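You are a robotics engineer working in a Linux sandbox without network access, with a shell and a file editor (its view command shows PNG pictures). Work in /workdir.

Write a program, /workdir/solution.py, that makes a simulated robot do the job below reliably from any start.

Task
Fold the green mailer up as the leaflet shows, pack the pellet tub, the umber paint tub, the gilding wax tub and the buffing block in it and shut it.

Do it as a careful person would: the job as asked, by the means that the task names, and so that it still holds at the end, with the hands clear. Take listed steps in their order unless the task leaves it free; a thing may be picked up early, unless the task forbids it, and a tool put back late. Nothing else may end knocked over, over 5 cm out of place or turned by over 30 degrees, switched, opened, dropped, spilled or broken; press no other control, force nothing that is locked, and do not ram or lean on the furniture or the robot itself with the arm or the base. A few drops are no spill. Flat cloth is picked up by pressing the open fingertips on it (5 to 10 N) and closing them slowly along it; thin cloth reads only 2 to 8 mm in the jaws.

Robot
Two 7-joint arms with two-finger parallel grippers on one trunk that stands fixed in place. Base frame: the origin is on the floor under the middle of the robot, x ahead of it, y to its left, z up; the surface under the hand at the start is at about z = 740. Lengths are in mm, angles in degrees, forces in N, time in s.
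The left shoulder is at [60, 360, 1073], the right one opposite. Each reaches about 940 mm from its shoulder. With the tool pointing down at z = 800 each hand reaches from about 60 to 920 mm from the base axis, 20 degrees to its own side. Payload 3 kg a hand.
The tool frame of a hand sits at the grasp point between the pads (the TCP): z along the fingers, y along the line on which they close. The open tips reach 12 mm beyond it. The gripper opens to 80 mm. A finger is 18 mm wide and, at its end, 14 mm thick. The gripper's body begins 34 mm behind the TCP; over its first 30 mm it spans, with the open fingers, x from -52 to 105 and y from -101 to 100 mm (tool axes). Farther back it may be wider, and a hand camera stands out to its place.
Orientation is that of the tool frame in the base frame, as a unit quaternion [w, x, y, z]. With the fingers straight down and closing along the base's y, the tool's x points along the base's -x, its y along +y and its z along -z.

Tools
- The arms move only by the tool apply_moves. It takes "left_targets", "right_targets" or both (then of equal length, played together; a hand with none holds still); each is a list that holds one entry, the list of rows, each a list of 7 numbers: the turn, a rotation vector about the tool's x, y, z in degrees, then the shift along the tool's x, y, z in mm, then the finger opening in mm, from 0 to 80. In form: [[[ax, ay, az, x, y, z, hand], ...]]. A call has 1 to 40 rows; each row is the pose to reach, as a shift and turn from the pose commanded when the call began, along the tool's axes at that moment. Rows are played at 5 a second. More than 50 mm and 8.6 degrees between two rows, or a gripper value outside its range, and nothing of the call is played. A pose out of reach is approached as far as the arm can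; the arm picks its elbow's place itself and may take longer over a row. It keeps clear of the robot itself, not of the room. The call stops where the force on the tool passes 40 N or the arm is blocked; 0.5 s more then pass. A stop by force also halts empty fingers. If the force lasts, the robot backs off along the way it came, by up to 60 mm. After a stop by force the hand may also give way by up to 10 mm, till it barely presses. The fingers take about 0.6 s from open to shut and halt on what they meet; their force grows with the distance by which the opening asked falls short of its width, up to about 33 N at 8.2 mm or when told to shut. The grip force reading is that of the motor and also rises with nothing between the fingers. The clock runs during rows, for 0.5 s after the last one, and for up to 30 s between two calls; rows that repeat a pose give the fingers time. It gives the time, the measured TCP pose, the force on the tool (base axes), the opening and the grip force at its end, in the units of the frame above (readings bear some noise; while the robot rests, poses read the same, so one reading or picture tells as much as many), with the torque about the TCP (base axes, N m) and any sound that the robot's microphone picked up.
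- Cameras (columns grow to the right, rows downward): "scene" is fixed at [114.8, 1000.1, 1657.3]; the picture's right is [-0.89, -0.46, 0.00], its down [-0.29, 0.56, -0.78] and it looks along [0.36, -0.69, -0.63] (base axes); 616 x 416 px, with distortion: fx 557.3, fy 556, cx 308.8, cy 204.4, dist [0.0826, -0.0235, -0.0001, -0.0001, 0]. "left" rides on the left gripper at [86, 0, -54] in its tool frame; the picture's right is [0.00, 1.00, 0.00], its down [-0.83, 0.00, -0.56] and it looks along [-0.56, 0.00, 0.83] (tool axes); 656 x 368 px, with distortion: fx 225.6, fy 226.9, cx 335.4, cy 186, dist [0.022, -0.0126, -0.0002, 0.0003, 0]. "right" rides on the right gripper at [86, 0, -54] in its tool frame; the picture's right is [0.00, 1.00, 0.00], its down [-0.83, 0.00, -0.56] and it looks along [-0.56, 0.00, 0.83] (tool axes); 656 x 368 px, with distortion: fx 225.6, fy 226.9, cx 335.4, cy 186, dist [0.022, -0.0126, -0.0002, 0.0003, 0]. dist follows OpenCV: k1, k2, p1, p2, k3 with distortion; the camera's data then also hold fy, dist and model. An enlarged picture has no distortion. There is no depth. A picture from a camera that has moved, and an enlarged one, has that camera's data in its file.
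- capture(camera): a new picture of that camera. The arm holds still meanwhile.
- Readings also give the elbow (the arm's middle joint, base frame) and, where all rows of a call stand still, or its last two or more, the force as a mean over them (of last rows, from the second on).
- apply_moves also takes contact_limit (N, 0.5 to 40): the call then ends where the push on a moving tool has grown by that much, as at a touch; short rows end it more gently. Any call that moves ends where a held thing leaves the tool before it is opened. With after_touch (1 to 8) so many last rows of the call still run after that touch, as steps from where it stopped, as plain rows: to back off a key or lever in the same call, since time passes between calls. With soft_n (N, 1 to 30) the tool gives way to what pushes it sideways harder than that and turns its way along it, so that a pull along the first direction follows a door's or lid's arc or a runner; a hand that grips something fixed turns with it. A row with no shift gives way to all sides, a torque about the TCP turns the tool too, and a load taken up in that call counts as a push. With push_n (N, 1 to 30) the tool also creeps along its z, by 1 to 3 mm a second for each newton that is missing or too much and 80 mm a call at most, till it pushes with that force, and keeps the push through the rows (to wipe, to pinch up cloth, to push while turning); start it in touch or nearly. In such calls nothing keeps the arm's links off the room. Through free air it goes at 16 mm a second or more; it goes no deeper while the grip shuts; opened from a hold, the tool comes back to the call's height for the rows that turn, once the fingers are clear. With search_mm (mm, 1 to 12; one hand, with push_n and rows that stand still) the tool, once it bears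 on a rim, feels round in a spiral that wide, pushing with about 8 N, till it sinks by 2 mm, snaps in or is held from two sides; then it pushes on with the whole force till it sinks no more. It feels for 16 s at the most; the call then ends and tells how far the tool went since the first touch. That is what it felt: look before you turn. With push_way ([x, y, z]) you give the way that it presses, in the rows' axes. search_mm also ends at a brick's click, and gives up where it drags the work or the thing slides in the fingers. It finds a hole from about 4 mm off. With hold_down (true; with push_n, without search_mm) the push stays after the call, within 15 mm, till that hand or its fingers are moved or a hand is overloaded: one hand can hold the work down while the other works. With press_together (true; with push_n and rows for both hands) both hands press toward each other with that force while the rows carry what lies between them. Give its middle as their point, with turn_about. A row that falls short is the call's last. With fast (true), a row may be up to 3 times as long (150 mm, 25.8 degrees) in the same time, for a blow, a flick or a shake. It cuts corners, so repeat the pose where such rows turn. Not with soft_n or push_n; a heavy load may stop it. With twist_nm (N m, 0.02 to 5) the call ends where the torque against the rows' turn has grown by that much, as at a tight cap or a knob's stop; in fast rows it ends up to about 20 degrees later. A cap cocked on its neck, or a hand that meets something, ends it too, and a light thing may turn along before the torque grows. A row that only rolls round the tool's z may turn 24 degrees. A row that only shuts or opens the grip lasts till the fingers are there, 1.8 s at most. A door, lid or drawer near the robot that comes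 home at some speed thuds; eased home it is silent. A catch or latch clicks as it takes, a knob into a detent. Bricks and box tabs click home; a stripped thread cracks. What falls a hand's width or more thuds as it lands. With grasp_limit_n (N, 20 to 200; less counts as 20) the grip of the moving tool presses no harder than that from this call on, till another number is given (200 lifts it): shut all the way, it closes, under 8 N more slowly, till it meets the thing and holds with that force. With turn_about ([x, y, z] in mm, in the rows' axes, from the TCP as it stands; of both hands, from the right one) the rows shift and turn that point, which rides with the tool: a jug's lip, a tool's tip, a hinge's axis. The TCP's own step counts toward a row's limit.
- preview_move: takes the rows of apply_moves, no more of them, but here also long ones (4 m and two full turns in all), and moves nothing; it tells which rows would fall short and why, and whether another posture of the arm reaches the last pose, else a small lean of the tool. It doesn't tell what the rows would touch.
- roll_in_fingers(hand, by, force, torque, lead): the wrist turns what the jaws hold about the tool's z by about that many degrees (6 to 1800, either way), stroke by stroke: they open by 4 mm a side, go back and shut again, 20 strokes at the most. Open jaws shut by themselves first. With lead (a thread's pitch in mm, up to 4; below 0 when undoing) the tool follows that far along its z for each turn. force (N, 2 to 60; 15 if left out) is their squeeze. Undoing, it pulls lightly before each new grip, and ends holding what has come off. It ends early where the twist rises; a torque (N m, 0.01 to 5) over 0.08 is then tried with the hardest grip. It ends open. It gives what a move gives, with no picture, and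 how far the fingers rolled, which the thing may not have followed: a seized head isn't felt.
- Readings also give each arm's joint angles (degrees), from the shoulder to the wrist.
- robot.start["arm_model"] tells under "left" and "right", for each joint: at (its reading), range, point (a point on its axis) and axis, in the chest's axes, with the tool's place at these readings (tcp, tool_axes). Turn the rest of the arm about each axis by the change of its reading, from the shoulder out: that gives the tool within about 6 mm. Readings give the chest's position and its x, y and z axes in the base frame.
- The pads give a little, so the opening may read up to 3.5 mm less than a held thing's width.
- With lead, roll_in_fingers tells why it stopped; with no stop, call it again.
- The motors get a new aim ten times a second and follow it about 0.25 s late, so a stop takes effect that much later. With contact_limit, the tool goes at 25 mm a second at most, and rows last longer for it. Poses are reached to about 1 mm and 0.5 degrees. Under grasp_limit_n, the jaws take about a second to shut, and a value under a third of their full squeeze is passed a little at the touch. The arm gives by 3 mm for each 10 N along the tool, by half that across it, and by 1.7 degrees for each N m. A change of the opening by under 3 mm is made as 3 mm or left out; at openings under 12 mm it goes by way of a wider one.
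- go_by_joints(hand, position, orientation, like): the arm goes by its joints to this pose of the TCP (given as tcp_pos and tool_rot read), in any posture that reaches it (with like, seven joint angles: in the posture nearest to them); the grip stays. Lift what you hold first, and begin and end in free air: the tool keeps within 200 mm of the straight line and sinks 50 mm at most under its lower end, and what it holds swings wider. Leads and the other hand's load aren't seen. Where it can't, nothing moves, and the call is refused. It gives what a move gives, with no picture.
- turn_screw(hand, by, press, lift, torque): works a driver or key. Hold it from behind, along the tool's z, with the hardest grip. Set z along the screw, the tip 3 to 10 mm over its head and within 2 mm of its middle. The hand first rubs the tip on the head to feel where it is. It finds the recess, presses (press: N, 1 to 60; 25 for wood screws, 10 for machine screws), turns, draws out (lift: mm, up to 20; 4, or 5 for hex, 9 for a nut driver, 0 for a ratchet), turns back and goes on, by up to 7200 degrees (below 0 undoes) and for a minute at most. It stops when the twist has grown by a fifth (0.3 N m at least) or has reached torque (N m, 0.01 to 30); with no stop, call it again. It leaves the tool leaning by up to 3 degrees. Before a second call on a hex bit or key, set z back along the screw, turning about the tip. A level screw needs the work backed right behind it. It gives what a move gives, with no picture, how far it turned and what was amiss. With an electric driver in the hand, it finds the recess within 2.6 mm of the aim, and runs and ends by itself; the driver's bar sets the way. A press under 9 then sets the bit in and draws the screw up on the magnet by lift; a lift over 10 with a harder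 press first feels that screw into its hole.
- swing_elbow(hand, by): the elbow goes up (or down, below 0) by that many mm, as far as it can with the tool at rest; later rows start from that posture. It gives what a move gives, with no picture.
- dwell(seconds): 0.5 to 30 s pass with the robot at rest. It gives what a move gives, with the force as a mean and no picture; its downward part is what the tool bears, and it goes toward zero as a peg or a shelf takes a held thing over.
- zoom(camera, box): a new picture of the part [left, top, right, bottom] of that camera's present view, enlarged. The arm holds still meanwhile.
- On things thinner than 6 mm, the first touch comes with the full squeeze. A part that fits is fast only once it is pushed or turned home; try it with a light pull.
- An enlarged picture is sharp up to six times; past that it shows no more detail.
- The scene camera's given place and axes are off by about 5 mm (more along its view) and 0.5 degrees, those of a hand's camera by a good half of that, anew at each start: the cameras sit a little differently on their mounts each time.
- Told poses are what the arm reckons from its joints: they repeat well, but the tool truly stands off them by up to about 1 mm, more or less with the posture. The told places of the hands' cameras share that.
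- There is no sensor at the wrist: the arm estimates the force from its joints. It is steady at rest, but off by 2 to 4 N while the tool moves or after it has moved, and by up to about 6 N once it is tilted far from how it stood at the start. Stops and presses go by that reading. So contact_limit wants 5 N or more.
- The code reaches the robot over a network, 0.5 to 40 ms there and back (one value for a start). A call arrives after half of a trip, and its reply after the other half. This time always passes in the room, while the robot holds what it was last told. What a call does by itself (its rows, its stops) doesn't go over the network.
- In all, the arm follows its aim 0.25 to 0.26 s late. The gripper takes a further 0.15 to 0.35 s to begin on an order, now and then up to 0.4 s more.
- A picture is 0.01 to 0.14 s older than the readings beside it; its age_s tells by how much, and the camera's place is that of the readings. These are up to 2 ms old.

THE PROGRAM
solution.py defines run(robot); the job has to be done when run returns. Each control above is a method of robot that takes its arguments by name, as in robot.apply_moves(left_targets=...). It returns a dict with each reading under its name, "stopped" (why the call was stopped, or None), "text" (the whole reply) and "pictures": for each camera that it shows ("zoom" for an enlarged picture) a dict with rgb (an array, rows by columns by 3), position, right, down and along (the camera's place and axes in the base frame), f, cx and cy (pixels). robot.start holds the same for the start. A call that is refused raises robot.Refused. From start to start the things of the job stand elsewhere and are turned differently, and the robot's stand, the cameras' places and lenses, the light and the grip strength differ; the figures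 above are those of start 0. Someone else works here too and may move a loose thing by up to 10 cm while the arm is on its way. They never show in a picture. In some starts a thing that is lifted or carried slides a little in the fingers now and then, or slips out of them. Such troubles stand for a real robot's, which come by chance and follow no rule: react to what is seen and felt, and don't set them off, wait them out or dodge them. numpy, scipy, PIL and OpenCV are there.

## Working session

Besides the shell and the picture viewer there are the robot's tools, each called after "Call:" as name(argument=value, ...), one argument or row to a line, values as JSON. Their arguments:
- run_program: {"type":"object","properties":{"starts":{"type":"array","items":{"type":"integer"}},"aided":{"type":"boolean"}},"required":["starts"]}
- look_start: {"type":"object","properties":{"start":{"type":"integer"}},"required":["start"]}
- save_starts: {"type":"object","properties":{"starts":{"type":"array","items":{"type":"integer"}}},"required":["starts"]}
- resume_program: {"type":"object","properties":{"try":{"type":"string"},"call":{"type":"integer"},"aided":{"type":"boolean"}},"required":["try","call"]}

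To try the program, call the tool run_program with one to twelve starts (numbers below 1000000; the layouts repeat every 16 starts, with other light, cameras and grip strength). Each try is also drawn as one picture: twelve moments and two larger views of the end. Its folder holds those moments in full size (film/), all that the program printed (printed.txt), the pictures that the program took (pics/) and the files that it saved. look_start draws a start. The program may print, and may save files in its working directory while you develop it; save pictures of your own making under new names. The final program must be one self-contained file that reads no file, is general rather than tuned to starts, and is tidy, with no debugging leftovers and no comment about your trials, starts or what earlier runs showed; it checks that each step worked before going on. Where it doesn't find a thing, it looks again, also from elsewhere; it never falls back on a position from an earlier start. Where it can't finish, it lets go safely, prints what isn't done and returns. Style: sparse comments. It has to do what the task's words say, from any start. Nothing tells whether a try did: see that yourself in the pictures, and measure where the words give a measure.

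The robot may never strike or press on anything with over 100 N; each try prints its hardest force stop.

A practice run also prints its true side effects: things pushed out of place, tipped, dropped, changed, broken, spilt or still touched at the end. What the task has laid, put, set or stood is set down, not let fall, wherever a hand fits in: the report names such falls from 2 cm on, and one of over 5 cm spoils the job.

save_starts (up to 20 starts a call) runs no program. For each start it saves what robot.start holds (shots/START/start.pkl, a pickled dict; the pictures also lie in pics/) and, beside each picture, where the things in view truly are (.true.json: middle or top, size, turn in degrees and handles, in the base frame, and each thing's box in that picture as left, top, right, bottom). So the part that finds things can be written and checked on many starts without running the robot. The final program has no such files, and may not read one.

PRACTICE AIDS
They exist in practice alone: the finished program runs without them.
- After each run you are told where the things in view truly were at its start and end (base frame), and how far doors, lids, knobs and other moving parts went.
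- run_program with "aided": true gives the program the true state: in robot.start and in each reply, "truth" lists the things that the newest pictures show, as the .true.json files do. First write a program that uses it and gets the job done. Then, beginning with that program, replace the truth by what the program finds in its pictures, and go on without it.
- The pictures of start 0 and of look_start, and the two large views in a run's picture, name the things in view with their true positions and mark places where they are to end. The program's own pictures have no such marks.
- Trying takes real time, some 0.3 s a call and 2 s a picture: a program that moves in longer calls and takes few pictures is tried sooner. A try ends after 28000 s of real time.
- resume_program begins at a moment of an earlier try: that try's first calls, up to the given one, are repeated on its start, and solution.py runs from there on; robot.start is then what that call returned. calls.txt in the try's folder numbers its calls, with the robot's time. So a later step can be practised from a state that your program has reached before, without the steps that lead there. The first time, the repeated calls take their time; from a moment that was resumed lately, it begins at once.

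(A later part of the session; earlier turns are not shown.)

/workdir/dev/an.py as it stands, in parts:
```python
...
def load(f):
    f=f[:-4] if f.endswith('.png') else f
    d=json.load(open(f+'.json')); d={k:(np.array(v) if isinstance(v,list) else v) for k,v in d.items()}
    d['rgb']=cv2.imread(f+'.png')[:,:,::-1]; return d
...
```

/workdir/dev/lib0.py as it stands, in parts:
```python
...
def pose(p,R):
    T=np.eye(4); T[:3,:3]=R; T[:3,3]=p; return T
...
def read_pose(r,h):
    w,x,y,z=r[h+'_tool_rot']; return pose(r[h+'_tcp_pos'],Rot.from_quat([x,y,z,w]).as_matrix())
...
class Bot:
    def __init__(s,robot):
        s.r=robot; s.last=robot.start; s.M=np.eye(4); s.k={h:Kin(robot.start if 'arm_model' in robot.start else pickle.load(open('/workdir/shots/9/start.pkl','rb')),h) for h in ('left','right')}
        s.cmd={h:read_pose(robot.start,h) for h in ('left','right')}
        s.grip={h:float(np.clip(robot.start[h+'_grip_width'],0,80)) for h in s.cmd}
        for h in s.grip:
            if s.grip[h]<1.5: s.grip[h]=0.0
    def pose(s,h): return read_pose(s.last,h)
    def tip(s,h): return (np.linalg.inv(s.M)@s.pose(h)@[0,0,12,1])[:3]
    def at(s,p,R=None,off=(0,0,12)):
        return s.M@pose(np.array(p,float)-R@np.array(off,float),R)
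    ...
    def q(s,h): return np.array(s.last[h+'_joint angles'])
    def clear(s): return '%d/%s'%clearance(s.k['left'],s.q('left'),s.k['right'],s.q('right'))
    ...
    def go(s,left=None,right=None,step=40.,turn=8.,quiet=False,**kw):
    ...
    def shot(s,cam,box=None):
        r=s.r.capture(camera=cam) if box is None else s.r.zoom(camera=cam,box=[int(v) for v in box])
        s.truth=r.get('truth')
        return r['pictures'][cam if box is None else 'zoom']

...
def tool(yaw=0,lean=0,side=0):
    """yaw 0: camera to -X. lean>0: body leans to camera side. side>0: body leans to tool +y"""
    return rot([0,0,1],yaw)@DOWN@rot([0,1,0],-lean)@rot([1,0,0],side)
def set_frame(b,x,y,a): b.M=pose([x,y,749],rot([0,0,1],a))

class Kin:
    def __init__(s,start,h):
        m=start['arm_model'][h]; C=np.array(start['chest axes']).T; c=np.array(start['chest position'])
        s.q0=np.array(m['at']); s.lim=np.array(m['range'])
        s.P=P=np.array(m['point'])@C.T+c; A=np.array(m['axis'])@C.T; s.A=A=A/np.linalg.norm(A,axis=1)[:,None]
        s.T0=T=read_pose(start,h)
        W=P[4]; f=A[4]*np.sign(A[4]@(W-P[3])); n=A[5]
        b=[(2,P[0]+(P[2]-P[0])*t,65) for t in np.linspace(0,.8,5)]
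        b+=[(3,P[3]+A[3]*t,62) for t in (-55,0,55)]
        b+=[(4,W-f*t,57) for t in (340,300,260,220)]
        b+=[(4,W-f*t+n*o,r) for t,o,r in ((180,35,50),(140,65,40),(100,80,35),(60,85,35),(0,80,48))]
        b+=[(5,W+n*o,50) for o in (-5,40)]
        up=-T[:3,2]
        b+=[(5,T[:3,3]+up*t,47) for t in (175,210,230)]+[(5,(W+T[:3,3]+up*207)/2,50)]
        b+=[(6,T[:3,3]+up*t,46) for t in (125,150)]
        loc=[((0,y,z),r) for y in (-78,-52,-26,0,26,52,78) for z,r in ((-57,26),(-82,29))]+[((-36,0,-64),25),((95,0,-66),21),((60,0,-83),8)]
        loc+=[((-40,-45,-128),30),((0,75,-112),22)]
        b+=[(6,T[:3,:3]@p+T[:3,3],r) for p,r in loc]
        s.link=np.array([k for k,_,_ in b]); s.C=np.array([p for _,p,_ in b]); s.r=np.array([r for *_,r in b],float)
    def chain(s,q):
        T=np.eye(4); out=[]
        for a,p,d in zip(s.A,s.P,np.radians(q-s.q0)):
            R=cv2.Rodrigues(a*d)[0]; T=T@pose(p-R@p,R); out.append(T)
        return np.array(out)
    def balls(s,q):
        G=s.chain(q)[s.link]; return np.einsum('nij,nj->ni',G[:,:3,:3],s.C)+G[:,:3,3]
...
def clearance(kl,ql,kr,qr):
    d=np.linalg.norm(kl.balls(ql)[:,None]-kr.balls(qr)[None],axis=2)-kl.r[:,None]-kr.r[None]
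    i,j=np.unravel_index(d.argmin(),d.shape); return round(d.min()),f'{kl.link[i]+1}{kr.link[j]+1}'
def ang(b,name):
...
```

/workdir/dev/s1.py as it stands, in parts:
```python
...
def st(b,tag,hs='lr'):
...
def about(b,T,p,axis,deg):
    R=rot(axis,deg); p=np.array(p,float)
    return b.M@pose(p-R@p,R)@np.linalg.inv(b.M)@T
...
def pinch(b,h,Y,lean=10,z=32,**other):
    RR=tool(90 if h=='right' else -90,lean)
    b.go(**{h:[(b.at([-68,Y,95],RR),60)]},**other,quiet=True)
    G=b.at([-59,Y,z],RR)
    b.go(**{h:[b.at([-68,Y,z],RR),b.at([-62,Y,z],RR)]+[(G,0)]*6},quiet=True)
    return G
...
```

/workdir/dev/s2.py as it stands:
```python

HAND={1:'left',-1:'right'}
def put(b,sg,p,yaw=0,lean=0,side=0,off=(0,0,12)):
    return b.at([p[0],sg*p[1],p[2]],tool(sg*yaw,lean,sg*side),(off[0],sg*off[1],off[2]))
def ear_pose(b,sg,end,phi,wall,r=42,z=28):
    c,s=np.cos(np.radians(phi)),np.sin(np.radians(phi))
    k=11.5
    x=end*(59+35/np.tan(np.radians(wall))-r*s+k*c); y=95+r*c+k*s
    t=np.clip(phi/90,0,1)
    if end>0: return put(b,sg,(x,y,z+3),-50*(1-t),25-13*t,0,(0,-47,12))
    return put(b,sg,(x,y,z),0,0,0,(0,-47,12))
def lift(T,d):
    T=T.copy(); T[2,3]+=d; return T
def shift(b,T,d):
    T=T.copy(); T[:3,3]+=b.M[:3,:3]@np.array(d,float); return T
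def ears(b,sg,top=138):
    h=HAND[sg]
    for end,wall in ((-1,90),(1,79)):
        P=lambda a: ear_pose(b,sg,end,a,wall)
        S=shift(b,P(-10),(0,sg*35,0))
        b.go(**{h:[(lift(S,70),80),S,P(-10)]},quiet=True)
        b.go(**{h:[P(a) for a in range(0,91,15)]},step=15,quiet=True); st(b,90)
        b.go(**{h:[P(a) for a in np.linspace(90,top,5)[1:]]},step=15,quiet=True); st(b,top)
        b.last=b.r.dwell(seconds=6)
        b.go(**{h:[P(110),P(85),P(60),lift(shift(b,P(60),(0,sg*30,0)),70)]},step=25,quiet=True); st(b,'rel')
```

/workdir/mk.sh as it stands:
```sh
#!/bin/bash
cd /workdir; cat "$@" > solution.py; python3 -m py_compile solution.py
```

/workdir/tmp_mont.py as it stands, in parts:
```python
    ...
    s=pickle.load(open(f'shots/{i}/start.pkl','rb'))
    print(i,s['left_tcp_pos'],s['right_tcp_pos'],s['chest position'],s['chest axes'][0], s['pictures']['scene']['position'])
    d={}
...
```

Call:
resume_program(
  try="runs/027_start9",
  call=38,
  aided=true,
)

```text
start 9: the program ran to its end; ended at 139 s after 16 calls; force stops 0; side effects: kit box front is still touched; picture: runs/028_start9/film.png
truly, at the start (base frame, mm): green mailer middle [548.0, 164.0, 750.0], turned -89.0 degrees; pellet tub middle [699.0, 447.0, 764.0], turned -168.0 degrees; green mailer inside top [552.0, 164.0, 752.0], turned -89.0 degrees; umber paint tub middle [690.0, -82.0, 762.0], turned 137.0 degrees; gilding wax tub middle [480.0, -99.0, 760.0], turned 167.0 degrees; buffing block middle [696.0, -161.0, 760.0], turned -86.0 degrees; green mailer left outer wall middle [545.0, 291.0, 750.0], turned to 0.0 degrees (shut 90.0, open 0.0); green mailer left front ear middle [458.0, 283.0, 750.0], turned to -0.0 degrees (shut 90.0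, open 0.0); green mailer left wall top middle [544.0, 324.0, 750.0], turned to -0.0 degrees (shut 90.0, open 0.0); green mailer left inner wall middle [543.0, 355.0, 750.0], turned to -0.0 degrees (shut 90.0, open 0.0); green mailer front wall middle [460.0, 162.0, 750.0], turned to 0.0 degrees (shut 90.0, open 0.0); green mailer left back ear middle [632.0, 287.0, 750.0], turned to 0.0 degrees (shut 90.0, open 0.0); green mailer right inner wall middle [552.0, -28.0, 750.0], turned to -0.0 degrees (shut 90.0, open 0.0); green mailer back wall middle [636.0, 166.0, 750.0], turned to -0.0 degrees (shut 90.0, open 0.0); packing board middle [639.0, 166.0, 744.0], turned -89.0 degrees; green mailer right wall top middle [551.0, 4.0, 750.0], turned to -0.0 degrees (shut 90.0, open 0.0)
truly, at the end (base frame, mm): green mailer middle [493.0, 160.0, 751.0], turned -88.0 degrees; pellet tub middle [699.0, 447.0, 764.0], turned -168.0 degrees; green mailer inside top [497.0, 160.0, 752.0], turned -88.0 degrees; green mailer front wall middle [434.0, 159.0, 779.0], turned to 90.1 degrees (shut 90.0, open 0.0); green mailer right front ear middle [437.0, 38.0, 778.0], turned to -0.0 degrees (shut 90.0, open 0.0); green mailer right outer wall middle [496.0, 33.0, 751.0], turned to 0.2 degrees (shut 90.0, open 0.0); green mailer left lid wing middle [582.0, 271.0, 862.0], turned to 1.2 degrees (shut 90.0, open 0.0); green mailer left inner wall middle [488.0, 352.0, 751.0], turned to -0.0 degrees (shut 90.0, open 0.0); green mailer right wall top middle [497.0, 0.0, 751.0], turned to -0.1 degrees (shut 90.0, open 0.0); green mailer left wall top middle [488.0, 320.0, 751.0], turned to 0.0 degrees (shut 90.0, open 0.0); green mailer left back ear middle [533.0, 261.0, 785.0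], turned to 78.8 degrees (shut 90.0, open 0.0); green mailer back wall middle [560.0, 162.0, 778.0], turned to 73.0 degrees (shut 90.0, open 0.0); green mailer right back ear middle [564.0, 41.0, 777.0], turned to -1.2 degrees (shut 90.0, open 0.0); green mailer left outer wall middle [489.0, 288.0, 751.0], turned to 0.0 degrees (shut 90.0, open 0.0); green mailer right inner wall middle [498.0, -31.0, 751.0], turned to 0.2 degrees (shut 90.0, open 0.0); green mailer left front ear middle [457.0, 258.0, 778.0], turned to 82.1 degrees (shut 90.0, open 0.0)
truly, parts that move: green mailer left outer wall turns from 90 (shut) to 0 (open) degrees: 0 at the start, 0 to 0.8 on the way, 0 at the end; green mailer left front ear turns from 90 (shut) to 0 (open) degrees: -0 at the start, -0 to 141.1 on the way, 82.1 at the end; green mailer left wall top turns from 90 (shut) to 0 (open) degrees: -0 at the start, -0 to -0 on the way, 0 at the end; green mailer left inner wall turns from 90 (shut) to 0 (open) degrees: -0 at the start, -0 to -0 on the way, -0 at the end; green mailer front wall turns from 90 (shut) to 0 (open) degrees: 0 at the start, 0 to 90.2 on the way, 90.1 at the end; green mailer left back ear turns from 90 (shut) to 0 (open) degrees: 0 at the start, -2.9 to 139.3 on the way, 78.8 at the end; green mailer right inner wall turns from 90 (shut) to 0 (open) degrees: -0 at the start, -0 to 0.9 on the way, 0.2 at the end; green mailer back wall turns from 90 (shut) to 0 (open) degrees: -0 at the start, -0 to 136.5 on the way, 73 at the end
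SHORT right 13.9 0.3
SHORT right 13.6 0.8
SHORT right 13.3 0.6
# pinch M[ 0 -1  2]y0t0 BW=76 FW=90 LLW=1 L=1 RBE=-1 RLW=1 l[-60 199 180]F[ 1 -2  1] r[-60 -56  19]F[-1  0  0] 243/65
# 90 M[ 0 -1  1]y-1t0 BW=74 FW=90 LBE=-1 LFE=92 LLW=1 l[-17 155  29]F[-1  1  1] r[-60 -56  19]F[2 0 1] 201/65
# 138 M[-1 -1  2]y0t0 BW=74 FW=90 LBE=-1 LFE=141 LLW=1 l[-22 119  28]F[1 1 1] r[-60 -56  19]F[2 0 1] 173/65
# rel M[ 0 -1  2]y0t0 BW=74 FW=90 LFE=82 RBE=-1 l[-29 204  98]F[ 0 -1  0] r[-60 -56  19]F[1 0 0] 213/65
# 90 M[ 0 -1  2]y-1t0 BW=87 FW=90 LBE=86 LFE=82 LLW=1 l[ 24 155  32]F[0 2 2] r[-60 -56  19]F[-2 -1  0] 134/65
# 138 M[ 0 -1  2]y-1t0 BW=81 FW=90 LBE=139 LFE=82 LLW=1 l[ 29 119  32]F[-1  2  1] r[-60 -56  19]F[-1 -1  1] 109/65
# rel M[ 0 -1  2]y0t0 BW=73 FW=90 LBE=79 LLW=1 RBE=-1 l[ 48 202 102]F[ 2 -2  0] r[-60 -56  19]F[1 0 0] 201/65
```

```bash
cd /workdir
cat >> dev/s2.py <<'E'
def unpinch(b,h,G):
    b.go(**{h:[(G,40)]*3+[lift(shift(b,G,(-7,0,0)),60)]},quiet=True)
def wall_pt(a,r,t=1.5):
    c,s=np.cos(np.radians(a)),np.sin(np.radians(a))
    return (-5,98+r*c+t*s,1.5+r*s-t*c)
def prebend(b,sg,G,A=48):
    h,o=HAND[sg],HAND[-sg]
    P=lambda z: put(b,sg,(-5,185,z))
    b.go(**{h:[(P(60),0),P(12)]},quiet=True)
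    b.go(**{h:[P(-3)]*3},step=5,quiet=True); st(b,'press')
    R=lambda a: about(b,G,(0,sg*98,1.5),(-sg,0,0),a)
    for a0,a1 in ((0,15),(15,32),(32,A)):
        b.go(**{o:[R(a) for a in np.linspace(a0,a1,4)[1:]]},step=20,quiet=True); st(b,a1)
    b.last=b.r.dwell(seconds=4)
    b.go(**{o:[R(A*.7)]},step=20,quiet=True)
    b.go(**{h:[P(25),put(b,sg,(-5,235,45))],o:[R(A*.7)]},quiet=True); st(b,'off')
    b.go(**{o:[R(a) for a in np.linspace(A*.7,0,5)[1:]]},step=20,quiet=True); st(b,'down')
def raise1(b,sg):
    h=HAND[sg]
    P=lambda a,r=118: put(b,sg,wall_pt(a,r),0,0,np.interp(a,(15,90),(44,15)),(0,40,-3))
    b.go(**{h:[(put(b,sg,(-5,250,60),0,0,44,(0,40,-3)),80),put(b,sg,(-5,240,26),0,0,44,(0,40,-3))]},quiet=True)
    b.go(**{h:[P(12)]},quiet=True); st(b,'hook')
    for a0,a1 in ((12,40),(40,65),(65,90)):
        b.go(**{h:[P(a) for a in np.linspace(a0,a1,4)[1:]]},step=20,quiet=True); st(b,a1)
    b.shot(h)
    b.last=b.r.dwell(seconds=4)
    b.go(**{h:[P(70),P(50),P(38),P(38,170)]},step=25,quiet=True); st(b,'rel')
E
cat > dev/e5.py <<'E'

def run(robot):
    b=Bot(robot); set_frame(b,493,160,2)
    unpinch(b,'right',b.pose('right'))
    G=pinch(b,'right',-60,lean=22,z=34); st(b,'pinch')
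    prebend(b,1,G)
    raise1(b,1)
E
./mk.sh dev/lib0.py dev/s1.py dev/s2.py dev/e5.py; tail -3 runs/028_start9/calls.txt
```

```text
52 136.9 s dwell
53 139.1 s apply_moves
54 139.1 s capture
```

Call:
resume_program(
  try="runs/028_start9",
  call=54,
  aided=true,
)

```text
start 9: the program crashed; ended at 151 s after 8 calls; force stops 0; side effects: kit box front is still touched; kit box left inner is still touched; picture: runs/029_start9/film.png
truly, at the start (base frame, mm): green mailer middle [548.0, 164.0, 750.0], turned -89.0 degrees; pellet tub middle [699.0, 447.0, 764.0], turned -168.0 degrees; green mailer inside top [552.0, 164.0, 752.0], turned -89.0 degrees; umber paint tub middle [690.0, -82.0, 762.0], turned 137.0 degrees; gilding wax tub middle [480.0, -99.0, 760.0], turned 167.0 degrees; buffing block middle [696.0, -161.0, 760.0], turned -86.0 degrees; green mailer left outer wall middle [545.0, 291.0, 750.0], turned to 0.0 degrees (shut 90.0, open 0.0); green mailer left front ear middle [458.0, 283.0, 750.0], turned to -0.0 degrees (shut 90.0, open 0.0); green mailer left wall top middle [544.0, 324.0, 750.0], turned to -0.0 degrees (shut 90.0, open 0.0); green mailer left inner wall middle [543.0, 355.0, 750.0], turned to -0.0 degrees (shut 90.0, open 0.0); green mailer front wall middle [460.0, 162.0, 750.0], turned to 0.0 degrees (shut 90.0, open 0.0); green mailer left back ear middle [632.0, 287.0, 750.0], turned to 0.0 degrees (shut 90.0, open 0.0); green mailer right inner wall middle [552.0, -28.0, 750.0], turned to -0.0 degrees (shut 90.0, open 0.0); green mailer back wall middle [636.0, 166.0, 750.0], turned to -0.0 degrees (shut 90.0, open 0.0); packing board middle [639.0, 166.0, 744.0], turned -89.0 degrees;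 green mailer right wall top middle [551.0, 4.0, 750.0], turned to -0.0 degrees (shut 90.0, open 0.0)
truly, at the end (base frame, mm): green mailer middle [493.0, 176.0, 808.0], turned -88.0 degrees; pellet tub middle [699.0, 447.0, 764.0], turned -168.0 degrees; green mailer inside top [497.0, 177.0, 809.0], turned -88.0 degrees; umber paint tub middle [691.0, -82.0, 762.0], turned 137.0 degrees; buffing block middle [696.0, -161.0, 760.0], turned -86.0 degrees; green mailer left inner wall middle [488.0, 350.0, 750.0], turned to 0.2 degrees (shut 90.0, open 0.0); green mailer left wall top middle [489.0, 318.0, 750.0], turned to 1.1 degrees (shut 90.0, open 0.0); green mailer left outer wall middle [490.0, 286.0, 751.0], turned to 33.3 degrees (shut 90.0, open 0.0); green mailer right front ear middle [436.0, 90.0, 899.0], turned to -0.0 degrees (shut 90.0, open 0.0); green mailer front wall middle [433.0, 191.0, 831.0], turned to 89.5 degrees (shut 90.0, open 0.0); green mailer left front ear middle [457.0, 271.0, 775.0], turned to 84.0 degrees (shut 90.0, open 0.0); green mailer left back ear middle [534.0, 279.0, 779.0], turned to 78.3 degrees (shut 90.0, open 0.0); green mailer right outer wall middle [496.0, 71.0, 880.0], turned to 0.2 degrees (shut 90.0, open 0.0); green mailer right wall top middle [497.0, 44.0, 899.0], turned to -0.1 degrees (shut 90.0, open 0.0); green mailer left lid wing middle [583.0, 331.0, 838.0], turned to 1.2 degrees (shut 90.0, open 0.0); green mailer right back ear middle [564.0, 93.0, 898.0], turned to -1.1 degrees (shut 90.0, open 0.0)
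truly, parts that move: green mailer left outer wall turns from 90 (shut) to 0 (open) degrees: 0 at the start, 0 to 33.3 on the way, 33.3 at the end; green mailer left front ear turns from 90 (shut) to 0 (open) degrees: -0 at the start, -0 to 141.1 on the way, 84 at the end; green mailer left wall top turns from 90 (shut) to 0 (open) degrees: -0 at the start, -0.1 to 1.2 on the way, 1.1 at the end; green mailer left inner wall turns from 90 (shut) to 0 (open) degrees: -0 at the start, -0 to 0.2 on the way, 0.2 at the end; green mailer front wall turns from 90 (shut) to 0 (open) degrees: 0 at the start, 0 to 90.2 on the way, 89.5 at the end; green mailer left back ear turns from 90 (shut) to 0 (open) degrees: 0 at the start, -1.2 to 139.3 on the way, 78.3 at the end; green mailer right inner wall turns from 90 (shut) to 0 (open) degrees: -0 at the start, -0 to 0.2 on the way, 0.2 at the end; green mailer back wall turns from 90 (shut) to 0 (open) degrees: -0 at the start, -0 to 73 on the way, 72 at the end
# pinch M[ 1 -1  2]y0t0 BW=72 FW=90 LBE=79 LLW=1 RBE=-1 l[ 48 203 102]F[ 1 -2  0] r[-58 -60  34]F[-1  0 -2] 149/36
# press M[ 1 -2  1]y0t0 BW=72 FW=90 LBE=79 LFE=82 RBE=-1 l[ -4 184   3]F[-2 -2 17] r[-58 -60  34]F[0 1 0] 121/66
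# 15 M[ 0  1 26]y0t14 BW=72 FW=90 LBE=78 LFE=94 LLW=1 LOW=14 RBE=-1 l[ -4 184   3]F[-2 -2 17] r[-59 -47  72]F[ 0 -2 -3] 164/66
# 32 M[ 0 13 54]y0t32 BW=72 FW=89 LBE=78 LFE=83 LLW=1 LOW=30 LWT=1 RBE=-1 l[ -4 184   3]F[-1 -2 16] r[-59 -20 113]F[-2 -5  1] 128/55
SHORT right 38.8 12.7
Traceback (most recent call last):
  File "solution.py", line 307, in run
    prebend(b,1,G)
    ~~~~~~~^^^^^^^
  File "solution.py", line 287, in prebend
    b.go(**{o:[R(a) for a in np.linspace(a0,a1,4)[1:]]},step=20,quiet=True); st(b,a1)
    ~~~~^^^^^^^^^^^^^^^^^^^^^^^^^^^^^^^^^^^^^^^^^^^^^^^^^^^^^^^^^^^^^^^^^^^
  File "solution.py", line 90, in go
    if (d>6+0.5*np.linalg.norm(s.force(h)) or an>6) and 'push_n' not in kw and not r['stopped']: print('SHORT',h,round(d,1),round(an,1)); s.cmd[h]=s.pose(h) if 'out of reach' in r['text'] else s.cmd[h]; assert d<25 and an<15,r['text'][-300:]
                                                                                                                                                                                                                  ^^^^^^^^^^^^^^
AssertionError:  reach, approached as far as the arm can: row 1 (row 1: the arm would meet the other arm; short by 7.0 mm and 2.0 degrees)
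right joints allow a turn about the tool's z of: [20.0, -40.0]
chest position: [-0.4, -0.1, 1073.0]
chest axes: [[1.0, 0.0, 0.0004], [0.0, 1.0, 0.0002], [-0.0004, -0.0002, 1.0]]
```

View /workdir/runs/029_start9/film.png

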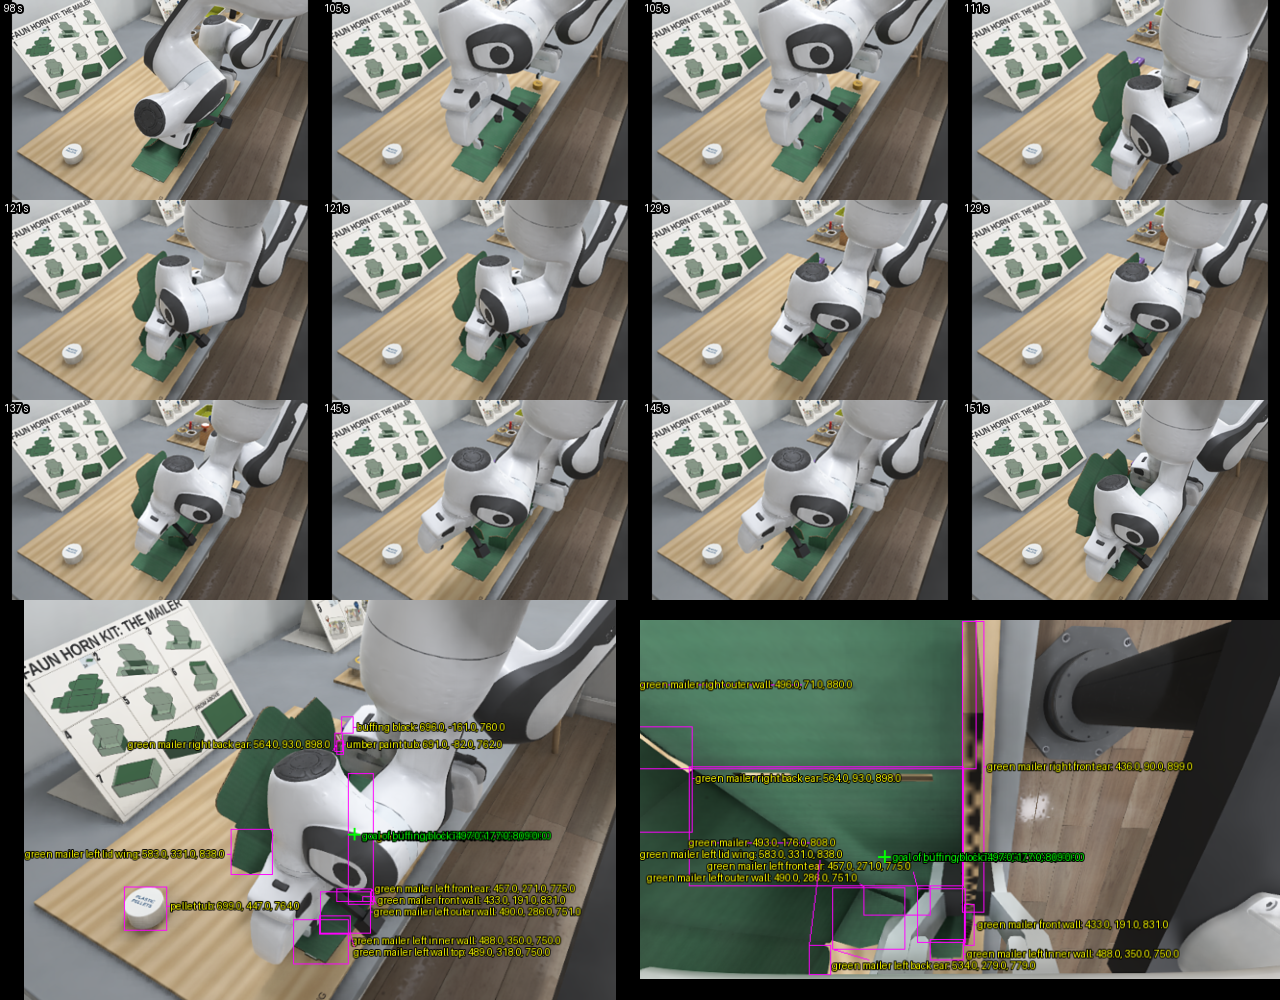

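```bash
cd /workdir && tail -4 runs/029_start9/calls.txt; cat > dev/e5.py <<'E'

def run(robot):
    b=Bot(robot); set_frame(b,493,160,2)
    for h in ('left','right'):
        print(h,b.q(h),b.last[h+'_elbow'])
        k=b.k[h]; G=k.chain(b.q(h)); print(np.round(np.einsum('nij,nj->ni',G[:,:3,:3],k.P)+G[:,:3,3]).astype(int).tolist())
    print(b.clear())
    r=robot.preview_move(right_targets=[[[0,5,0,0,0,0,0],[0,10,0,0,0,0,0],[0,15,0,0,0,0,0]]]); print(r['text'])
    r=robot.preview_move(right_targets=[[[0,0,0,-20,0,0,0],[0,0,0,-40,0,0,0],[0,0,0,-80,0,0,0]]]); print(r['text'])
E
./mk.sh dev/lib0.py dev/s1.py dev/s2.py dev/e5.py
```

```text
59 147.9 s apply_moves
60 149.0 s apply_moves
61 150.1 s apply_moves
62 150.8 s apply_moves
```

Call:
resume_program(
  try="runs/029_start9",
  call=61,
)

```text
start 9: the program ran to its end; ended at 150 s after 2 calls; force stops 0; side effects: kit box front is still touched; kit box left inner is still touched; picture: runs/030_start9/film.png
truly, at the start (base frame, mm): green mailer middle [548.0, 164.0, 750.0], turned -89.0 degrees; pellet tub middle [699.0, 447.0, 764.0], turned -168.0 degrees; green mailer inside top [552.0, 164.0, 752.0], turned -89.0 degrees; umber paint tub middle [690.0, -82.0, 762.0], turned 137.0 degrees; gilding wax tub middle [480.0, -99.0, 760.0], turned 167.0 degrees; buffing block middle [696.0, -161.0, 760.0], turned -86.0 degrees; green mailer left outer wall middle [545.0, 291.0, 750.0], turned to 0.0 degrees (shut 90.0, open 0.0); green mailer left front ear middle [458.0, 283.0, 750.0], turned to -0.0 degrees (shut 90.0, open 0.0); green mailer left wall top middle [544.0, 324.0, 750.0], turned to -0.0 degrees (shut 90.0, open 0.0); green mailer left inner wall middle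 [543.0, 355.0, 750.0], turned to -0.0 degrees (shut 90.0, open 0.0); green mailer front wall middle [460.0, 162.0, 750.0], turned to 0.0 degrees (shut 90.0, open 0.0); green mailer left back ear middle [632.0, 287.0, 750.0], turned to 0.0 degrees (shut 90.0, open 0.0); green mailer right inner wall middle [552.0, -28.0, 750.0], turned to -0.0 degrees (shut 90.0, open 0.0); green mailer back wall middle [636.0, 166.0, 750.0], turned to -0.0 degrees (shut 90.0, open 0.0); packing board middle [639.0, 166.0, 744.0], turned -89.0 degrees; green mailer right wall top middle [551.0, 4.0, 750.0], turned to -0.0 degrees (shut 90.0, open 0.0)
truly, at the end (base frame, mm): green mailer middle [493.0, 173.0, 803.0], turned -88.0 degrees; pellet tub middle [699.0, 447.0, 764.0], turned -168.0 degrees; green mailer inside top [497.0, 174.0, 805.0], turned -88.0 degrees; umber paint tub middle [691.0, -82.0, 762.0], turned 137.0 degrees; buffing block middle [696.0, -161.0, 760.0], turned -86.0 degrees; green mailer left inner wall middle [488.0, 350.0, 750.0], turned to 0.2 degrees (shut 90.0, open 0.0); green mailer left wall top middle [489.0, 318.0, 750.0], turned to 1.1 degrees (shut 90.0, open 0.0); green mailer left outer wall middle [490.0, 286.0, 751.0], turned to 30.2 degrees (shut 90.0, open 0.0); green mailer right front ear middle [436.0, 83.0, 890.0], turned to -0.0 degrees (shut 90.0, open 0.0); green mailer front wall middle [433.0, 186.0, 828.0], turned to 89.1 degrees (shut 90.0, open 0.0); green mailer left front ear middle [457.0, 270.0, 776.0], turned to 82.7 degrees (shut 90.0, open 0.0); green mailer left back ear middle [534.0, 277.0, 780.0], turned to 78.3 degrees (shut 90.0, open 0.0); green mailer right outer wall middle [496.0, 64.0, 870.0], turned to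 0.2 degrees (shut 90.0, open 0.0); green mailer right wall top middle [497.0, 37.0, 887.0], turned to -0.1 degrees (shut 90.0, open 0.0); green mailer left lid wing middle [583.0, 326.0, 841.0], turned to 1.2 degrees (shut 90.0, open 0.0); green mailer right back ear middle [564.0, 85.0, 889.0], turned to -1.1 degrees (shut 90.0, open 0.0)
truly, parts that move: green mailer left outer wall turns from 90 (shut) to 0 (open) degrees: 0 at the start, 0 to 30.3 on the way, 30.2 at the end; green mailer left front ear turns from 90 (shut) to 0 (open) degrees: -0 at the start, -0 to 93.9 on the way, 82.7 at the end; green mailer left wall top turns from 90 (shut) to 0 (open) degrees: -0 at the start, -0.1 to 1.2 on the way, 1.1 at the end; green mailer left inner wall turns from 90 (shut) to 0 (open) degrees: -0 at the start, -0 to 0.2 on the way, 0.2 at the end; green mailer front wall turns from 90 (shut) to 0 (open) degrees: 0 at the start, 0 to 90.2 on the way, 89.1 at the end; green mailer left back ear turns from 90 (shut) to 0 (open) degrees: 0 at the start, 0 to 78.8 on the way, 78.3 at the end; green mailer right inner wall turns from 90 (shut) to 0 (open) degrees: -0 at the start, -0 to 0.2 on the way, 0.2 at the end; green mailer back wall turns from 90 (shut) to 0 (open) degrees: -0 at the start, -0 to 73 on the way, 72 at the end
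left [ 2.600e+00  2.160e+01 -1.000e-01  1.494e+02  1.700e+00  8.800e+00
  2.400e+00] [252.8, 351.0, 1336.0]
[[60, 360, 1073], [60, 360, 1073], [176, 354, 1367], [252, 351, 1337], [394, 345, 970], [394, 345, 970], [482, 343, 864]]
right [ 57.6  31.3  -3.2 103.3  -6.2  53.5 -33.3] [189.9, -165.1, 1300.2]
[[60, -360, 1073], [60, -360, 1073], [148, -222, 1343], [189, -165, 1300], [385, 103, 1090], [385, 103, 1090], [432, 158, 972]]
39/36
right hand would fall short: row 2, 3 (row 2: the arm would meet the other arm; short by 0.0 mm and 3.0 degrees; no clear posture reaches the last pose from here; it does with the tool turned by [0.0, 14.0, -6.0] degrees about the base axes)
right hand would fall short: row 1, 2, 3 (row 1: the arm would meet the other arm; short by 8.0 mm and 0.0 degrees; no clear posture reaches the last pose from here)
```

```bash
cd /workdir && python3 - <<'E'
import re
s=open('dev/lib0.py').read()
s=s.replace("s.T0=T=read_pose(start,h)","s.T0=T=pose(C@np.array(m['tcp'])+c,C@np.array(m['tool_axes']).T)")
open('dev/lib0.py','w').write(s)
import sys; sys.path.insert(0,'dev')
from lib0 import *
st=pickle.load(open('shots/9/start.pkl','rb'))
print(st['arm_model']['left']); print(st['left_tcp_pos'],st['left_tool_rot'])
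kl,kr=Kin(st,'left'),Kin(st,'right')
print(np.round(kl.T0,2)); print(np.round(read_pose(st,'left'),2))
ql=np.array([2.6,21.6,-.1,149.4,1.7,8.8,2.4]); qr=np.array([57.6,31.3,-3.2,103.3,-6.2,53.5,-33.3])
print(clearance(kl,ql,kr,qr))
d=np.linalg.norm(kl.balls(ql)[:,None]-kr.balls(qr)[None],axis=2)-kl.r[:,None]-kr.r[None]
for a in range(2,7):
    print([int(d[np.ix_(kl.link==a,kr.link==c)].min()) for c in range(2,7)])
E
```

```text
{'at': [7.29, -8.91, 5.37, 140.57, 1.15, 48.41, 11.99], 'range': [[-164.0, 164.0], [-99.0, 99.0], [-164.0, 164.0], [6.0, 174.0], [-164.0, 164.0], [-33.0, 179.0], [-209.0, 119.0]], 'point': [[60.0, 360.0, 0.0], [60.0, 360.0, 0.0], [11.5, 366.2, 312.2], [91.0, 348.2, 324.9], [424.9, 276.5, 131.1], [424.9, 276.5, 131.1], [510.9, 258.4, 23.9]], 'axis': [[0.0, 0.0, -1.0], [0.1269, 0.9919, 0.0], [0.1536, -0.0197, -0.9879], [0.2182, 0.9758, 0.0145], [-0.7307, 0.1535, 0.6652], [0.2051, 0.9787, -0.0005], [0.0019, 0.0001, 1.0]], 'slides': [False, False, False, False, False, False, False], 'tcp': [510.7, 258.4, -76.1], 'tool_axes': [[-1.0, -0.0027, 0.0019], [-0.0027, 1.0, -0.0001], [-0.0019, -0.0001, -1.0]]}
[510.7, 258.5, 997.0] [-0.001, -0.002, 1.0, 0.0]
[[ -1.   -0.   -0.  510.7]
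 [ -0.    1.   -0.  258.5]
 [  0.   -0.   -1.  996.9]
 [  0.    0.    0.    1. ]]
[[ -1.   -0.   -0.  510.7]
 [ -0.    1.   -0.  258.5]
 [  0.    0.   -1.  997. ]
 [  0.    0.    0.    1. ]]
(63, '67')
[475, 361, 206, 239, 284]
[433, 319, 183, 208, 278]
[511, 400, 128, 96, 152]
[605, 515, 140, 91, 63]
[670, 591, 215, 130, 72]
```

```bash
cd /workdir
cat > dev/e6.py <<'E'

def run(robot):
    b=Bot(robot); b.M=pose([480,100,930],np.eye(3)); out=[]
    cases=[((0,0,0),(90,0,0),(0,0,0)),((0,0,0),(90,0,0),(-59,0,100)),((0,0,0),(90,20,0),(-59,0,0)),((0,0,25),(90,-10,0),(-59,0,100)),
           ((-90,0,0),(90,0,0),(0,0,0)),((-90,25,0),(90,25,0),(0,0,0)),((0,0,0),(0,0,0),(0,0,0)),((0,0,25),(0,0,-25),(0,0,0)),
           ((-90,0,0),(0,0,0),(59,0,0)),((-90,20,0),(0,0,0),(59,0,0)),((-90,-10,0),(0,0,-20),(59,0,-100)),((0,0,0),(0,0,0),(-90,0,0))]
    for L,R,o in cases:
        o=np.array(o,float)
        b.go(right=b.at(o+[0,-260,0],b.M[:3,:3].T@b.pose('right')[:3,:3]),quiet=True)
        b.go(left=(b.at([0,120,0],tool(*L)),40),right=(b.at(o+[0,-260,0],tool(*R)),0),quiet=True)
        rows=b.rows('right',[(b.at(o+[0,y,0],tool(*R)),0) for y in range(-240,121,20)])
        b.last=r=robot.apply_moves(right_targets=[rows]); b.cmd['right']=b.pose('right')
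        kl,kr=b.k['left'],b.k['right']; ql,qr=b.q('left'),b.q('right')
        d=np.linalg.norm(kl.balls(ql)[:,None]-kr.balls(qr)[None],axis=2)-kl.r[:,None]-kr.r[None]
        P=sorted((int(d[np.ix_(kl.link==a,kr.link==c)].min()),f'{a+1}{c+1}') for a in range(2,7) for c in range(2,7))[:4]
        print(L,R,o,'dy',round(120-b.tip('right')[1]),P,'meet' in r['text'])
        out.append((ql,qr))
    pickle.dump(out,open('meet.pkl','wb'))
E
./mk.sh dev/lib0.py dev/s1.py dev/s2.py dev/e6.py
```

```text
(no output)
```

Call:
run_program(
  starts=[9],
)

```text
start 9: the program crashed; ended at 58 s after 23 calls; force stops 2, the hardest at 57 N; side effects: none; picture: runs/031_start9/film.png
truly, at the start (base frame, mm): green mailer middle [548.0, 164.0, 750.0], turned -89.0 degrees; pellet tub middle [699.0, 447.0, 764.0], turned -168.0 degrees; green mailer inside top [552.0, 164.0, 752.0], turned -89.0 degrees; umber paint tub middle [690.0, -82.0, 762.0], turned 137.0 degrees; gilding wax tub middle [480.0, -99.0, 760.0], turned 167.0 degrees; buffing block middle [696.0, -161.0, 760.0], turned -86.0 degrees; green mailer left outer wall middle [545.0, 291.0, 750.0], turned to 0.0 degrees (shut 90.0, open 0.0); green mailer left front ear middle [458.0, 283.0, 750.0], turned to -0.0 degrees (shut 90.0, open 0.0); green mailer left wall top middle [544.0, 324.0, 750.0], turned to -0.0 degrees (shut 90.0, open 0.0); green mailer left inner wall middle [543.0, 355.0, 750.0], turned to -0.0 degrees (shut 90.0, open 0.0); green mailer front wall middle [460.0, 162.0, 750.0], turned to 0.0 degrees (shut 90.0, open 0.0); green mailer left back ear middle [632.0, 287.0, 750.0], turned to 0.0 degrees (shut 90.0, open 0.0); green mailer right inner wall middle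 [552.0, -28.0, 750.0], turned to -0.0 degrees (shut 90.0, open 0.0); green mailer back wall middle [636.0, 166.0, 750.0], turned to -0.0 degrees (shut 90.0, open 0.0); packing board middle [639.0, 166.0, 744.0], turned -89.0 degrees; green mailer right wall top middle [551.0, 4.0, 750.0], turned to -0.0 degrees (shut 90.0, open 0.0)
truly, at the end (base frame, mm): green mailer middle [548.0, 164.0, 750.0], turned -89.0 degrees; pellet tub middle [699.0, 447.0, 764.0], turned -168.0 degrees; green mailer inside top [552.0, 164.0, 752.0], turned -89.0 degrees; umber paint tub middle [690.0, -82.0, 762.0], turned 137.0 degrees; gilding wax tub middle [480.0, -99.0, 760.0], turned 167.0 degrees; buffing block middle [696.0, -161.0, 760.0], turned -86.0 degrees; green mailer left front ear middle [458.0, 283.0, 750.0], turned to -0.0 degrees (shut 90.0, open 0.0); green mailer left outer wall middle [545.0, 291.0, 750.0], turned to 0.0 degrees (shut 90.0, open 0.0); green mailer front wall middle [460.0, 162.0, 750.0], turned to 0.0 degrees (shut 90.0, open 0.0); green mailer left wall top middle [544.0, 324.0, 750.0], turned to -0.0 degrees (shut 90.0, open 0.0); green mailer left inner wall middle [543.0, 355.0, 750.0], turned to -0.0 degrees (shut 90.0, open 0.0); green mailer left back ear middle [632.0, 287.0, 750.0], turned to 0.0 degrees (shut 90.0, open 0.0); green mailer right inner wall middle [552.0, -28.0, 750.0], turned to -0.0 degrees (shut 90.0, open 0.0); green mailer back wall middle [636.0, 166.0, 750.0], turned to -0.0 degrees (shut 90.0, open 0.0); packing board middle [639.0, 166.0, 744.0], turned -89.0 degrees; green mailer right wall top middle [551.0, 4.0, 750.0], turned to -0.0 degrees (shut 90.0, open 0.0)
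truly, parts that move: green mailer left outer wall turns from 90 (shut) to 0 (open) degrees: 0 at the start, 0 to 0 on the way, 0 at the end; green mailer left front ear turns from 90 (shut) to 0 (open) degrees: -0 at the start, -0 to -0 on the way, -0 at the end; green mailer left wall top turns from 90 (shut) to 0 (open) degrees: -0 at the start, -0 to -0 on the way, -0 at the end; green mailer left inner wall turns from 90 (shut) to 0 (open) degrees: -0 at the start, -0 to -0 on the way, -0 at the end; green mailer front wall turns from 90 (shut) to 0 (open) degrees: 0 at the start, 0 to 0 on the way, 0 at the end; green mailer left back ear turns from 90 (shut) to 0 (open) degrees: 0 at the start, 0 to 0 on the way, 0 at the end; green mailer right inner wall turns from 90 (shut) to 0 (open) degrees: -0 at the start, -0 to -0 on the way, -0 at the end; green mailer back wall turns from 90 (shut) to 0 (open) degrees: -0 at the start, -0 to -0 on the way, -0 at the end
(0, 0, 0) (90, 0, 0) [0. 0. 0.] dy 135 [(-10, '77'), (46, '76'), (61, '67'), (71, '66')] True
SHORT left 14.2 3.1
(0, 0, 0) (90, 0, 0) [-59.   0. 100.] dy 133 [(39, '67'), (48, '77'), (79, '66'), (114, '76')] True
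SHORT left 14.2 3.1
(0, 0, 0) (90, 20, 0) [-59.   0.   0.] dy 66 [(-3, '77'), (51, '67'), (62, '76'), (91, '66')] True
SHORT right 23.8 4.1
SHORT left 14.5 2.9
SHORT right 23.1 4.3
(0, 0, 25) (90, -10, 0) [-59.   0. 100.] dy 115 [(44, '77'), (55, '67'), (73, '66'), (114, '76')] True
SHORT left 13.9 2.6
(-90, 0, 0) (90, 0, 0) [0. 0. 0.] dy 89 [(-16, '77'), (15, '67'), (15, '76'), (16, '66')] True
SHORT left 14.0 2.9
(-90, 25, 0) (90, 25, 0) [0. 0. 0.] dy 9 [(-3, '77'), (80, '67'), (83, '76'), (114, '66')] False
SHORT right 23.2 3.1
SHORT left 14.1 3.0
SHORT right 21.3 3.0
(0, 0, 0) (0, 0, 0) [0. 0. 0.] dy 166 [(-7, '77'), (81, '67'), (86, '76'), (124, '66')] False
SHORT left 28.3 6.7
Traceback (most recent call last):
  File "solution.py", line 311, in run
    b.go(left=(b.at([0,120,0],tool(*L)),40),right=(b.at(o+[0,-260,0],tool(*R)),0),quiet=True)
    ~~~~^^^^^^^^^^^^^^^^^^^^^^^^^^^^^^^^^^^^^^^^^^^^^^^^^^^^^^^^^^^^^^^^^^^^^^^^^^^^^^^^^^^^^
  File "solution.py", line 90, in go
    if (d>6+0.5*np.linalg.norm(s.force(h)) or an>6) and 'push_n' not in kw and not r['stopped']: print('SHORT',h,round(d,1),round(an,1)); s.cmd[h]=s.pose(h) if 'out of reach' in r['text'] else s.cmd[h]; assert d<25 and an<15,r['text'][-300:]
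                                                                                                                                                                                                                  ^^^^^^^^^^^^^^
AssertionError: 8.0, -509.1, 1342.8]
left joints allow a turn about the tool's z of: [180.0, -140.0]
right joints allow a turn about the tool's z of: [120.0, -270.0]
chest position: [-0.2, 0.2, 1073.0]
chest axes: [[1.0, 0.0, 0.0001], [0.0, 1.0, -0.0001], [-0.0001, 0.0001, 1.0]]
stops so far: 2, the hardest at 57 N
```

```bash
cd /workdir
python3 - <<'E'
s=open('dev/s2.py').read()
s=s.replace("def prebend(b,sg,G,A=48):","def prebend(b,sg,G,A=42):").replace("P=lambda z: put(b,sg,(-5,185,z))","P=lambda z: put(b,sg,(-5,203,z),0,0,18,(0,14,12))")
s=s.replace("put(b,sg,(-5,235,45))","put(b,sg,(-5,245,45),0,0,18)")
open('dev/s2.py','w').write(s)
s=open('dev/lib0.py').read()
s=s.replace("    i,j=np.unravel_index(d.argmin(),d.shape); return round(d.min()),f'{kl.link[i]+1}{kr.link[j]+1}'","    hh=(kl.link==6)[:,None]&(kr.link==6)[None]; return round(d[hh].min()),round(d[~hh].min())")
open('dev/lib0.py','w').write(s)
E
cat > dev/e5.py <<'E'

def run(robot):
    b=Bot(robot); set_frame(b,493,160,2)
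    G=b.pose('right')
    prebend(b,1,G)
    raise1(b,1)
E
./mk.sh dev/lib0.py dev/s1.py dev/s2.py dev/e5.py; tail -9 runs/029_start9/calls.txt
```

```text
54 139.1 s capture
55 141.1 s apply_moves
56 142.5 s apply_moves
57 144.8 s apply_moves
58 146.3 s apply_moves
59 147.9 s apply_moves
60 149.0 s apply_moves
61 150.1 s apply_moves
62 150.8 s apply_moves
```

Call:
resume_program(
  try="runs/029_start9",
  call=57,
  aided=true,
)

```text
start 9: the program ran to its end; ended at 173 s after 17 calls; force stops 0; side effects: kit box front is still touched; picture: runs/032_start9/film.png
truly, at the start (base frame, mm): green mailer middle [548.0, 164.0, 750.0], turned -89.0 degrees; pellet tub middle [699.0, 447.0, 764.0], turned -168.0 degrees; green mailer inside top [552.0, 164.0, 752.0], turned -89.0 degrees; umber paint tub middle [690.0, -82.0, 762.0], turned 137.0 degrees; gilding wax tub middle [480.0, -99.0, 760.0], turned 167.0 degrees; buffing block middle [696.0, -161.0, 760.0], turned -86.0 degrees; green mailer left outer wall middle [545.0, 291.0, 750.0], turned to 0.0 degrees (shut 90.0, open 0.0); green mailer left front ear middle [458.0, 283.0, 750.0], turned to -0.0 degrees (shut 90.0, open 0.0); green mailer left wall top middle [544.0, 324.0, 750.0], turned to -0.0 degrees (shut 90.0, open 0.0); green mailer left inner wall middle [543.0, 355.0, 750.0], turned to -0.0 degrees (shut 90.0, open 0.0); green mailer front wall middle [460.0, 162.0, 750.0], turned to 0.0 degrees (shut 90.0, open 0.0); green mailer left back ear middle [632.0, 287.0, 750.0], turned to 0.0 degrees (shut 90.0, open 0.0); green mailer right inner wall middle [552.0, -28.0, 750.0], turned to -0.0 degrees (shut 90.0, open 0.0); green mailer back wall middle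 [636.0, 166.0, 750.0], turned to -0.0 degrees (shut 90.0, open 0.0); packing board middle [639.0, 166.0, 744.0], turned -89.0 degrees; green mailer right wall top middle [551.0, 4.0, 750.0], turned to -0.0 degrees (shut 90.0, open 0.0)
truly, at the end (base frame, mm): green mailer middle [524.0, 142.0, 774.0], turned -85.0 degrees; pellet tub middle [699.0, 447.0, 764.0], turned -168.0 degrees; green mailer inside top [527.0, 142.0, 777.0], turned -85.0 degrees; green mailer front wall middle [444.0, 135.0, 763.0], turned to 48.9 degrees (shut 90.0, open 0.0); green mailer right front ear middle [455.0, 15.0, 763.0], turned to -0.0 degrees (shut 90.0, open 0.0); green mailer left inner wall middle [508.0, 333.0, 776.0], turned to 0.3 degrees (shut 90.0, open 0.0); green mailer left wall top middle [511.0, 301.0, 775.0], turned to 0.6 degrees (shut 90.0, open 0.0); green mailer right outer wall middle [535.0, 14.0, 774.0], turned to 0.2 degrees (shut 90.0, open 0.0); green mailer left lid wing middle [559.0, 253.0, 914.0], turned to 1.2 degrees (shut 90.0, open 0.0); green mailer left outer wall middle [514.0, 269.0, 775.0], turned to 1.1 degrees (shut 90.0, open 0.0); green mailer left back ear middle [542.0, 243.0, 823.0], turned to 78.5 degrees (shut 90.0, open 0.0); green mailer left front ear middle [449.0, 234.0, 786.0], turned to 81.9 degrees (shut 90.0, open 0.0); green mailer back wall middle [576.0, 146.0, 827.0], turned to 71.7 degrees (shut 90.0, open 0.0); green mailer right back ear middle [586.0, 25.0, 825.0], turned to -1.1 degrees (shut 90.0, open 0.0); green mailer right inner wall middle [540.0, -49.0, 775.0], turned to 0.2 degrees (shut 90.0, open 0.0); green mailer lid middle [568.0, 145.0, 912.0], turned to 0.4 degrees (shut 90.0, open 0.0)
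truly, parts that move: green mailer left outer wall turns from 90 (shut) to 0 (open) degrees: 0 at the start, -0.6 to 3.3 on the way, 1.1 at the end; green mailer left front ear turns from 90 (shut) to 0 (open) degrees: -0 at the start, -0 to 82.1 on the way, 81.9 at the end; green mailer left wall top turns from 90 (shut) to 0 (open) degrees: -0 at the start, -0.2 to 2 on the way, 0.6 at the end; green mailer left inner wall turns from 90 (shut) to 0 (open) degrees: -0 at the start, -0 to 1.8 on the way, 0.3 at the end; green mailer front wall turns from 90 (shut) to 0 (open) degrees: 0 at the start, 0 to 90.1 on the way, 48.9 at the end; green mailer left back ear turns from 90 (shut) to 0 (open) degrees: 0 at the start, 0 to 78.8 on the way, 78.5 at the end; green mailer right inner wall turns from 90 (shut) to 0 (open) degrees: -0 at the start, -0 to 0.2 on the way, 0.2 at the end; green mailer back wall turns from 90 (shut) to 0 (open) degrees: -0 at the start, -0 to 73 on the way, 71.7 at the end
# press M[ 1 -2  2]y0t0 BW=72 FW=90 LBE=79 LFE=82 LLW=1 RBE=-1 l[ -4 189   6]F[-1  0 13] r[-58 -60  34]F[-2  0  1] 150/207
# 15 M[ 2 -1 18]y0t7 BW=72 FW=88 LBE=79 LFE=82 LIW=2 LLW=1 LOW=3 LWT=2 RBE=-1 l[ -4 189   6]F[ 0 -1 13] r[-59 -46  73]F[1 0 0] 122/152
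# 32 M[ 2 -2  2]y0t0 BW=72 FW=75 LBE=79 LFE=82 LLW=1 LOW=-1 RBE=-1 RLW=1 l[ -4 189   6]F[ 0 -1 13] r[-59 -19 113]F[-1  0 -1] 87/87
# 42 M[ 2 -2  2]y0t0 BW=72 FW=75 LBE=79 LFE=82 LLW=1 LOW=-1 RBE=-1 RLW=1 l[ -4 189   5]F[ 0 -2 13] r[-60   0 130]F[1 0 2] 70/51
# off M[ 1 -2  2]y0t0 BW=72 FW=75 LBE=79 LFE=82 LLW=1 RBE=-1 RLW=1 l[ -4 244  45]F[ 1 -2  1] r[-60 -26 105]F[-1 -1  1] 129/155
# down M[31 -5 25]y3t23 BW=72 FW=48 LBE=79 LFE=82 RBE=-1 RLW=1 l[ -5 245  45]F[ 0 -1  0] r[-59 -61  31]F[0 0 2] 205/265
# hook M[ 30 -18  25]y3t23 BW=72 FW=48 LBE=78 LFE=82 LLW=1 RBE=-1 l[ -5 174  41]F[0 3 0] r[-59 -60  32]F[0 1 2] 181/237
# 40 M[ 30 -20  25]y2t23 BW=72 FW=48 LBE=78 LFE=82 LLW=1 LOW=1 LWT=1 RBE=-1 l[ -5 148  86]F[1 1 0] r[-59 -60  32]F[2 1 2] 144/188
# 65 M[ 30 -20  25]y3t23 BW=72 FW=49 LBE=78 LFE=82 LLW=1 LOW=1 LWT=1 RBE=-1 l[ -5 106 111]F[1 0 0] r[-59 -61  32]F[0 1 0] 89/131
# 90 M[ 30 -20  25]y3t23 BW=72 FW=49 LBE=78 LFE=82 LLW=1 LOW=1 LWT=1 RBE=-1 l[ -5  57 116]F[0 1 1] r[-59 -61  32]F[1 2 0] 26/70
# rel M[ 30 -19  25]y3t23 BW=72 FW=49 LBE=78 LFE=82 LLW=1 LOW=1 LWT=1 RBE=-1 RLW=1 l[ -5 192 115]F[ 0 -1 -1] r[-59 -61  32]F[-1  1  0] 193/233
```

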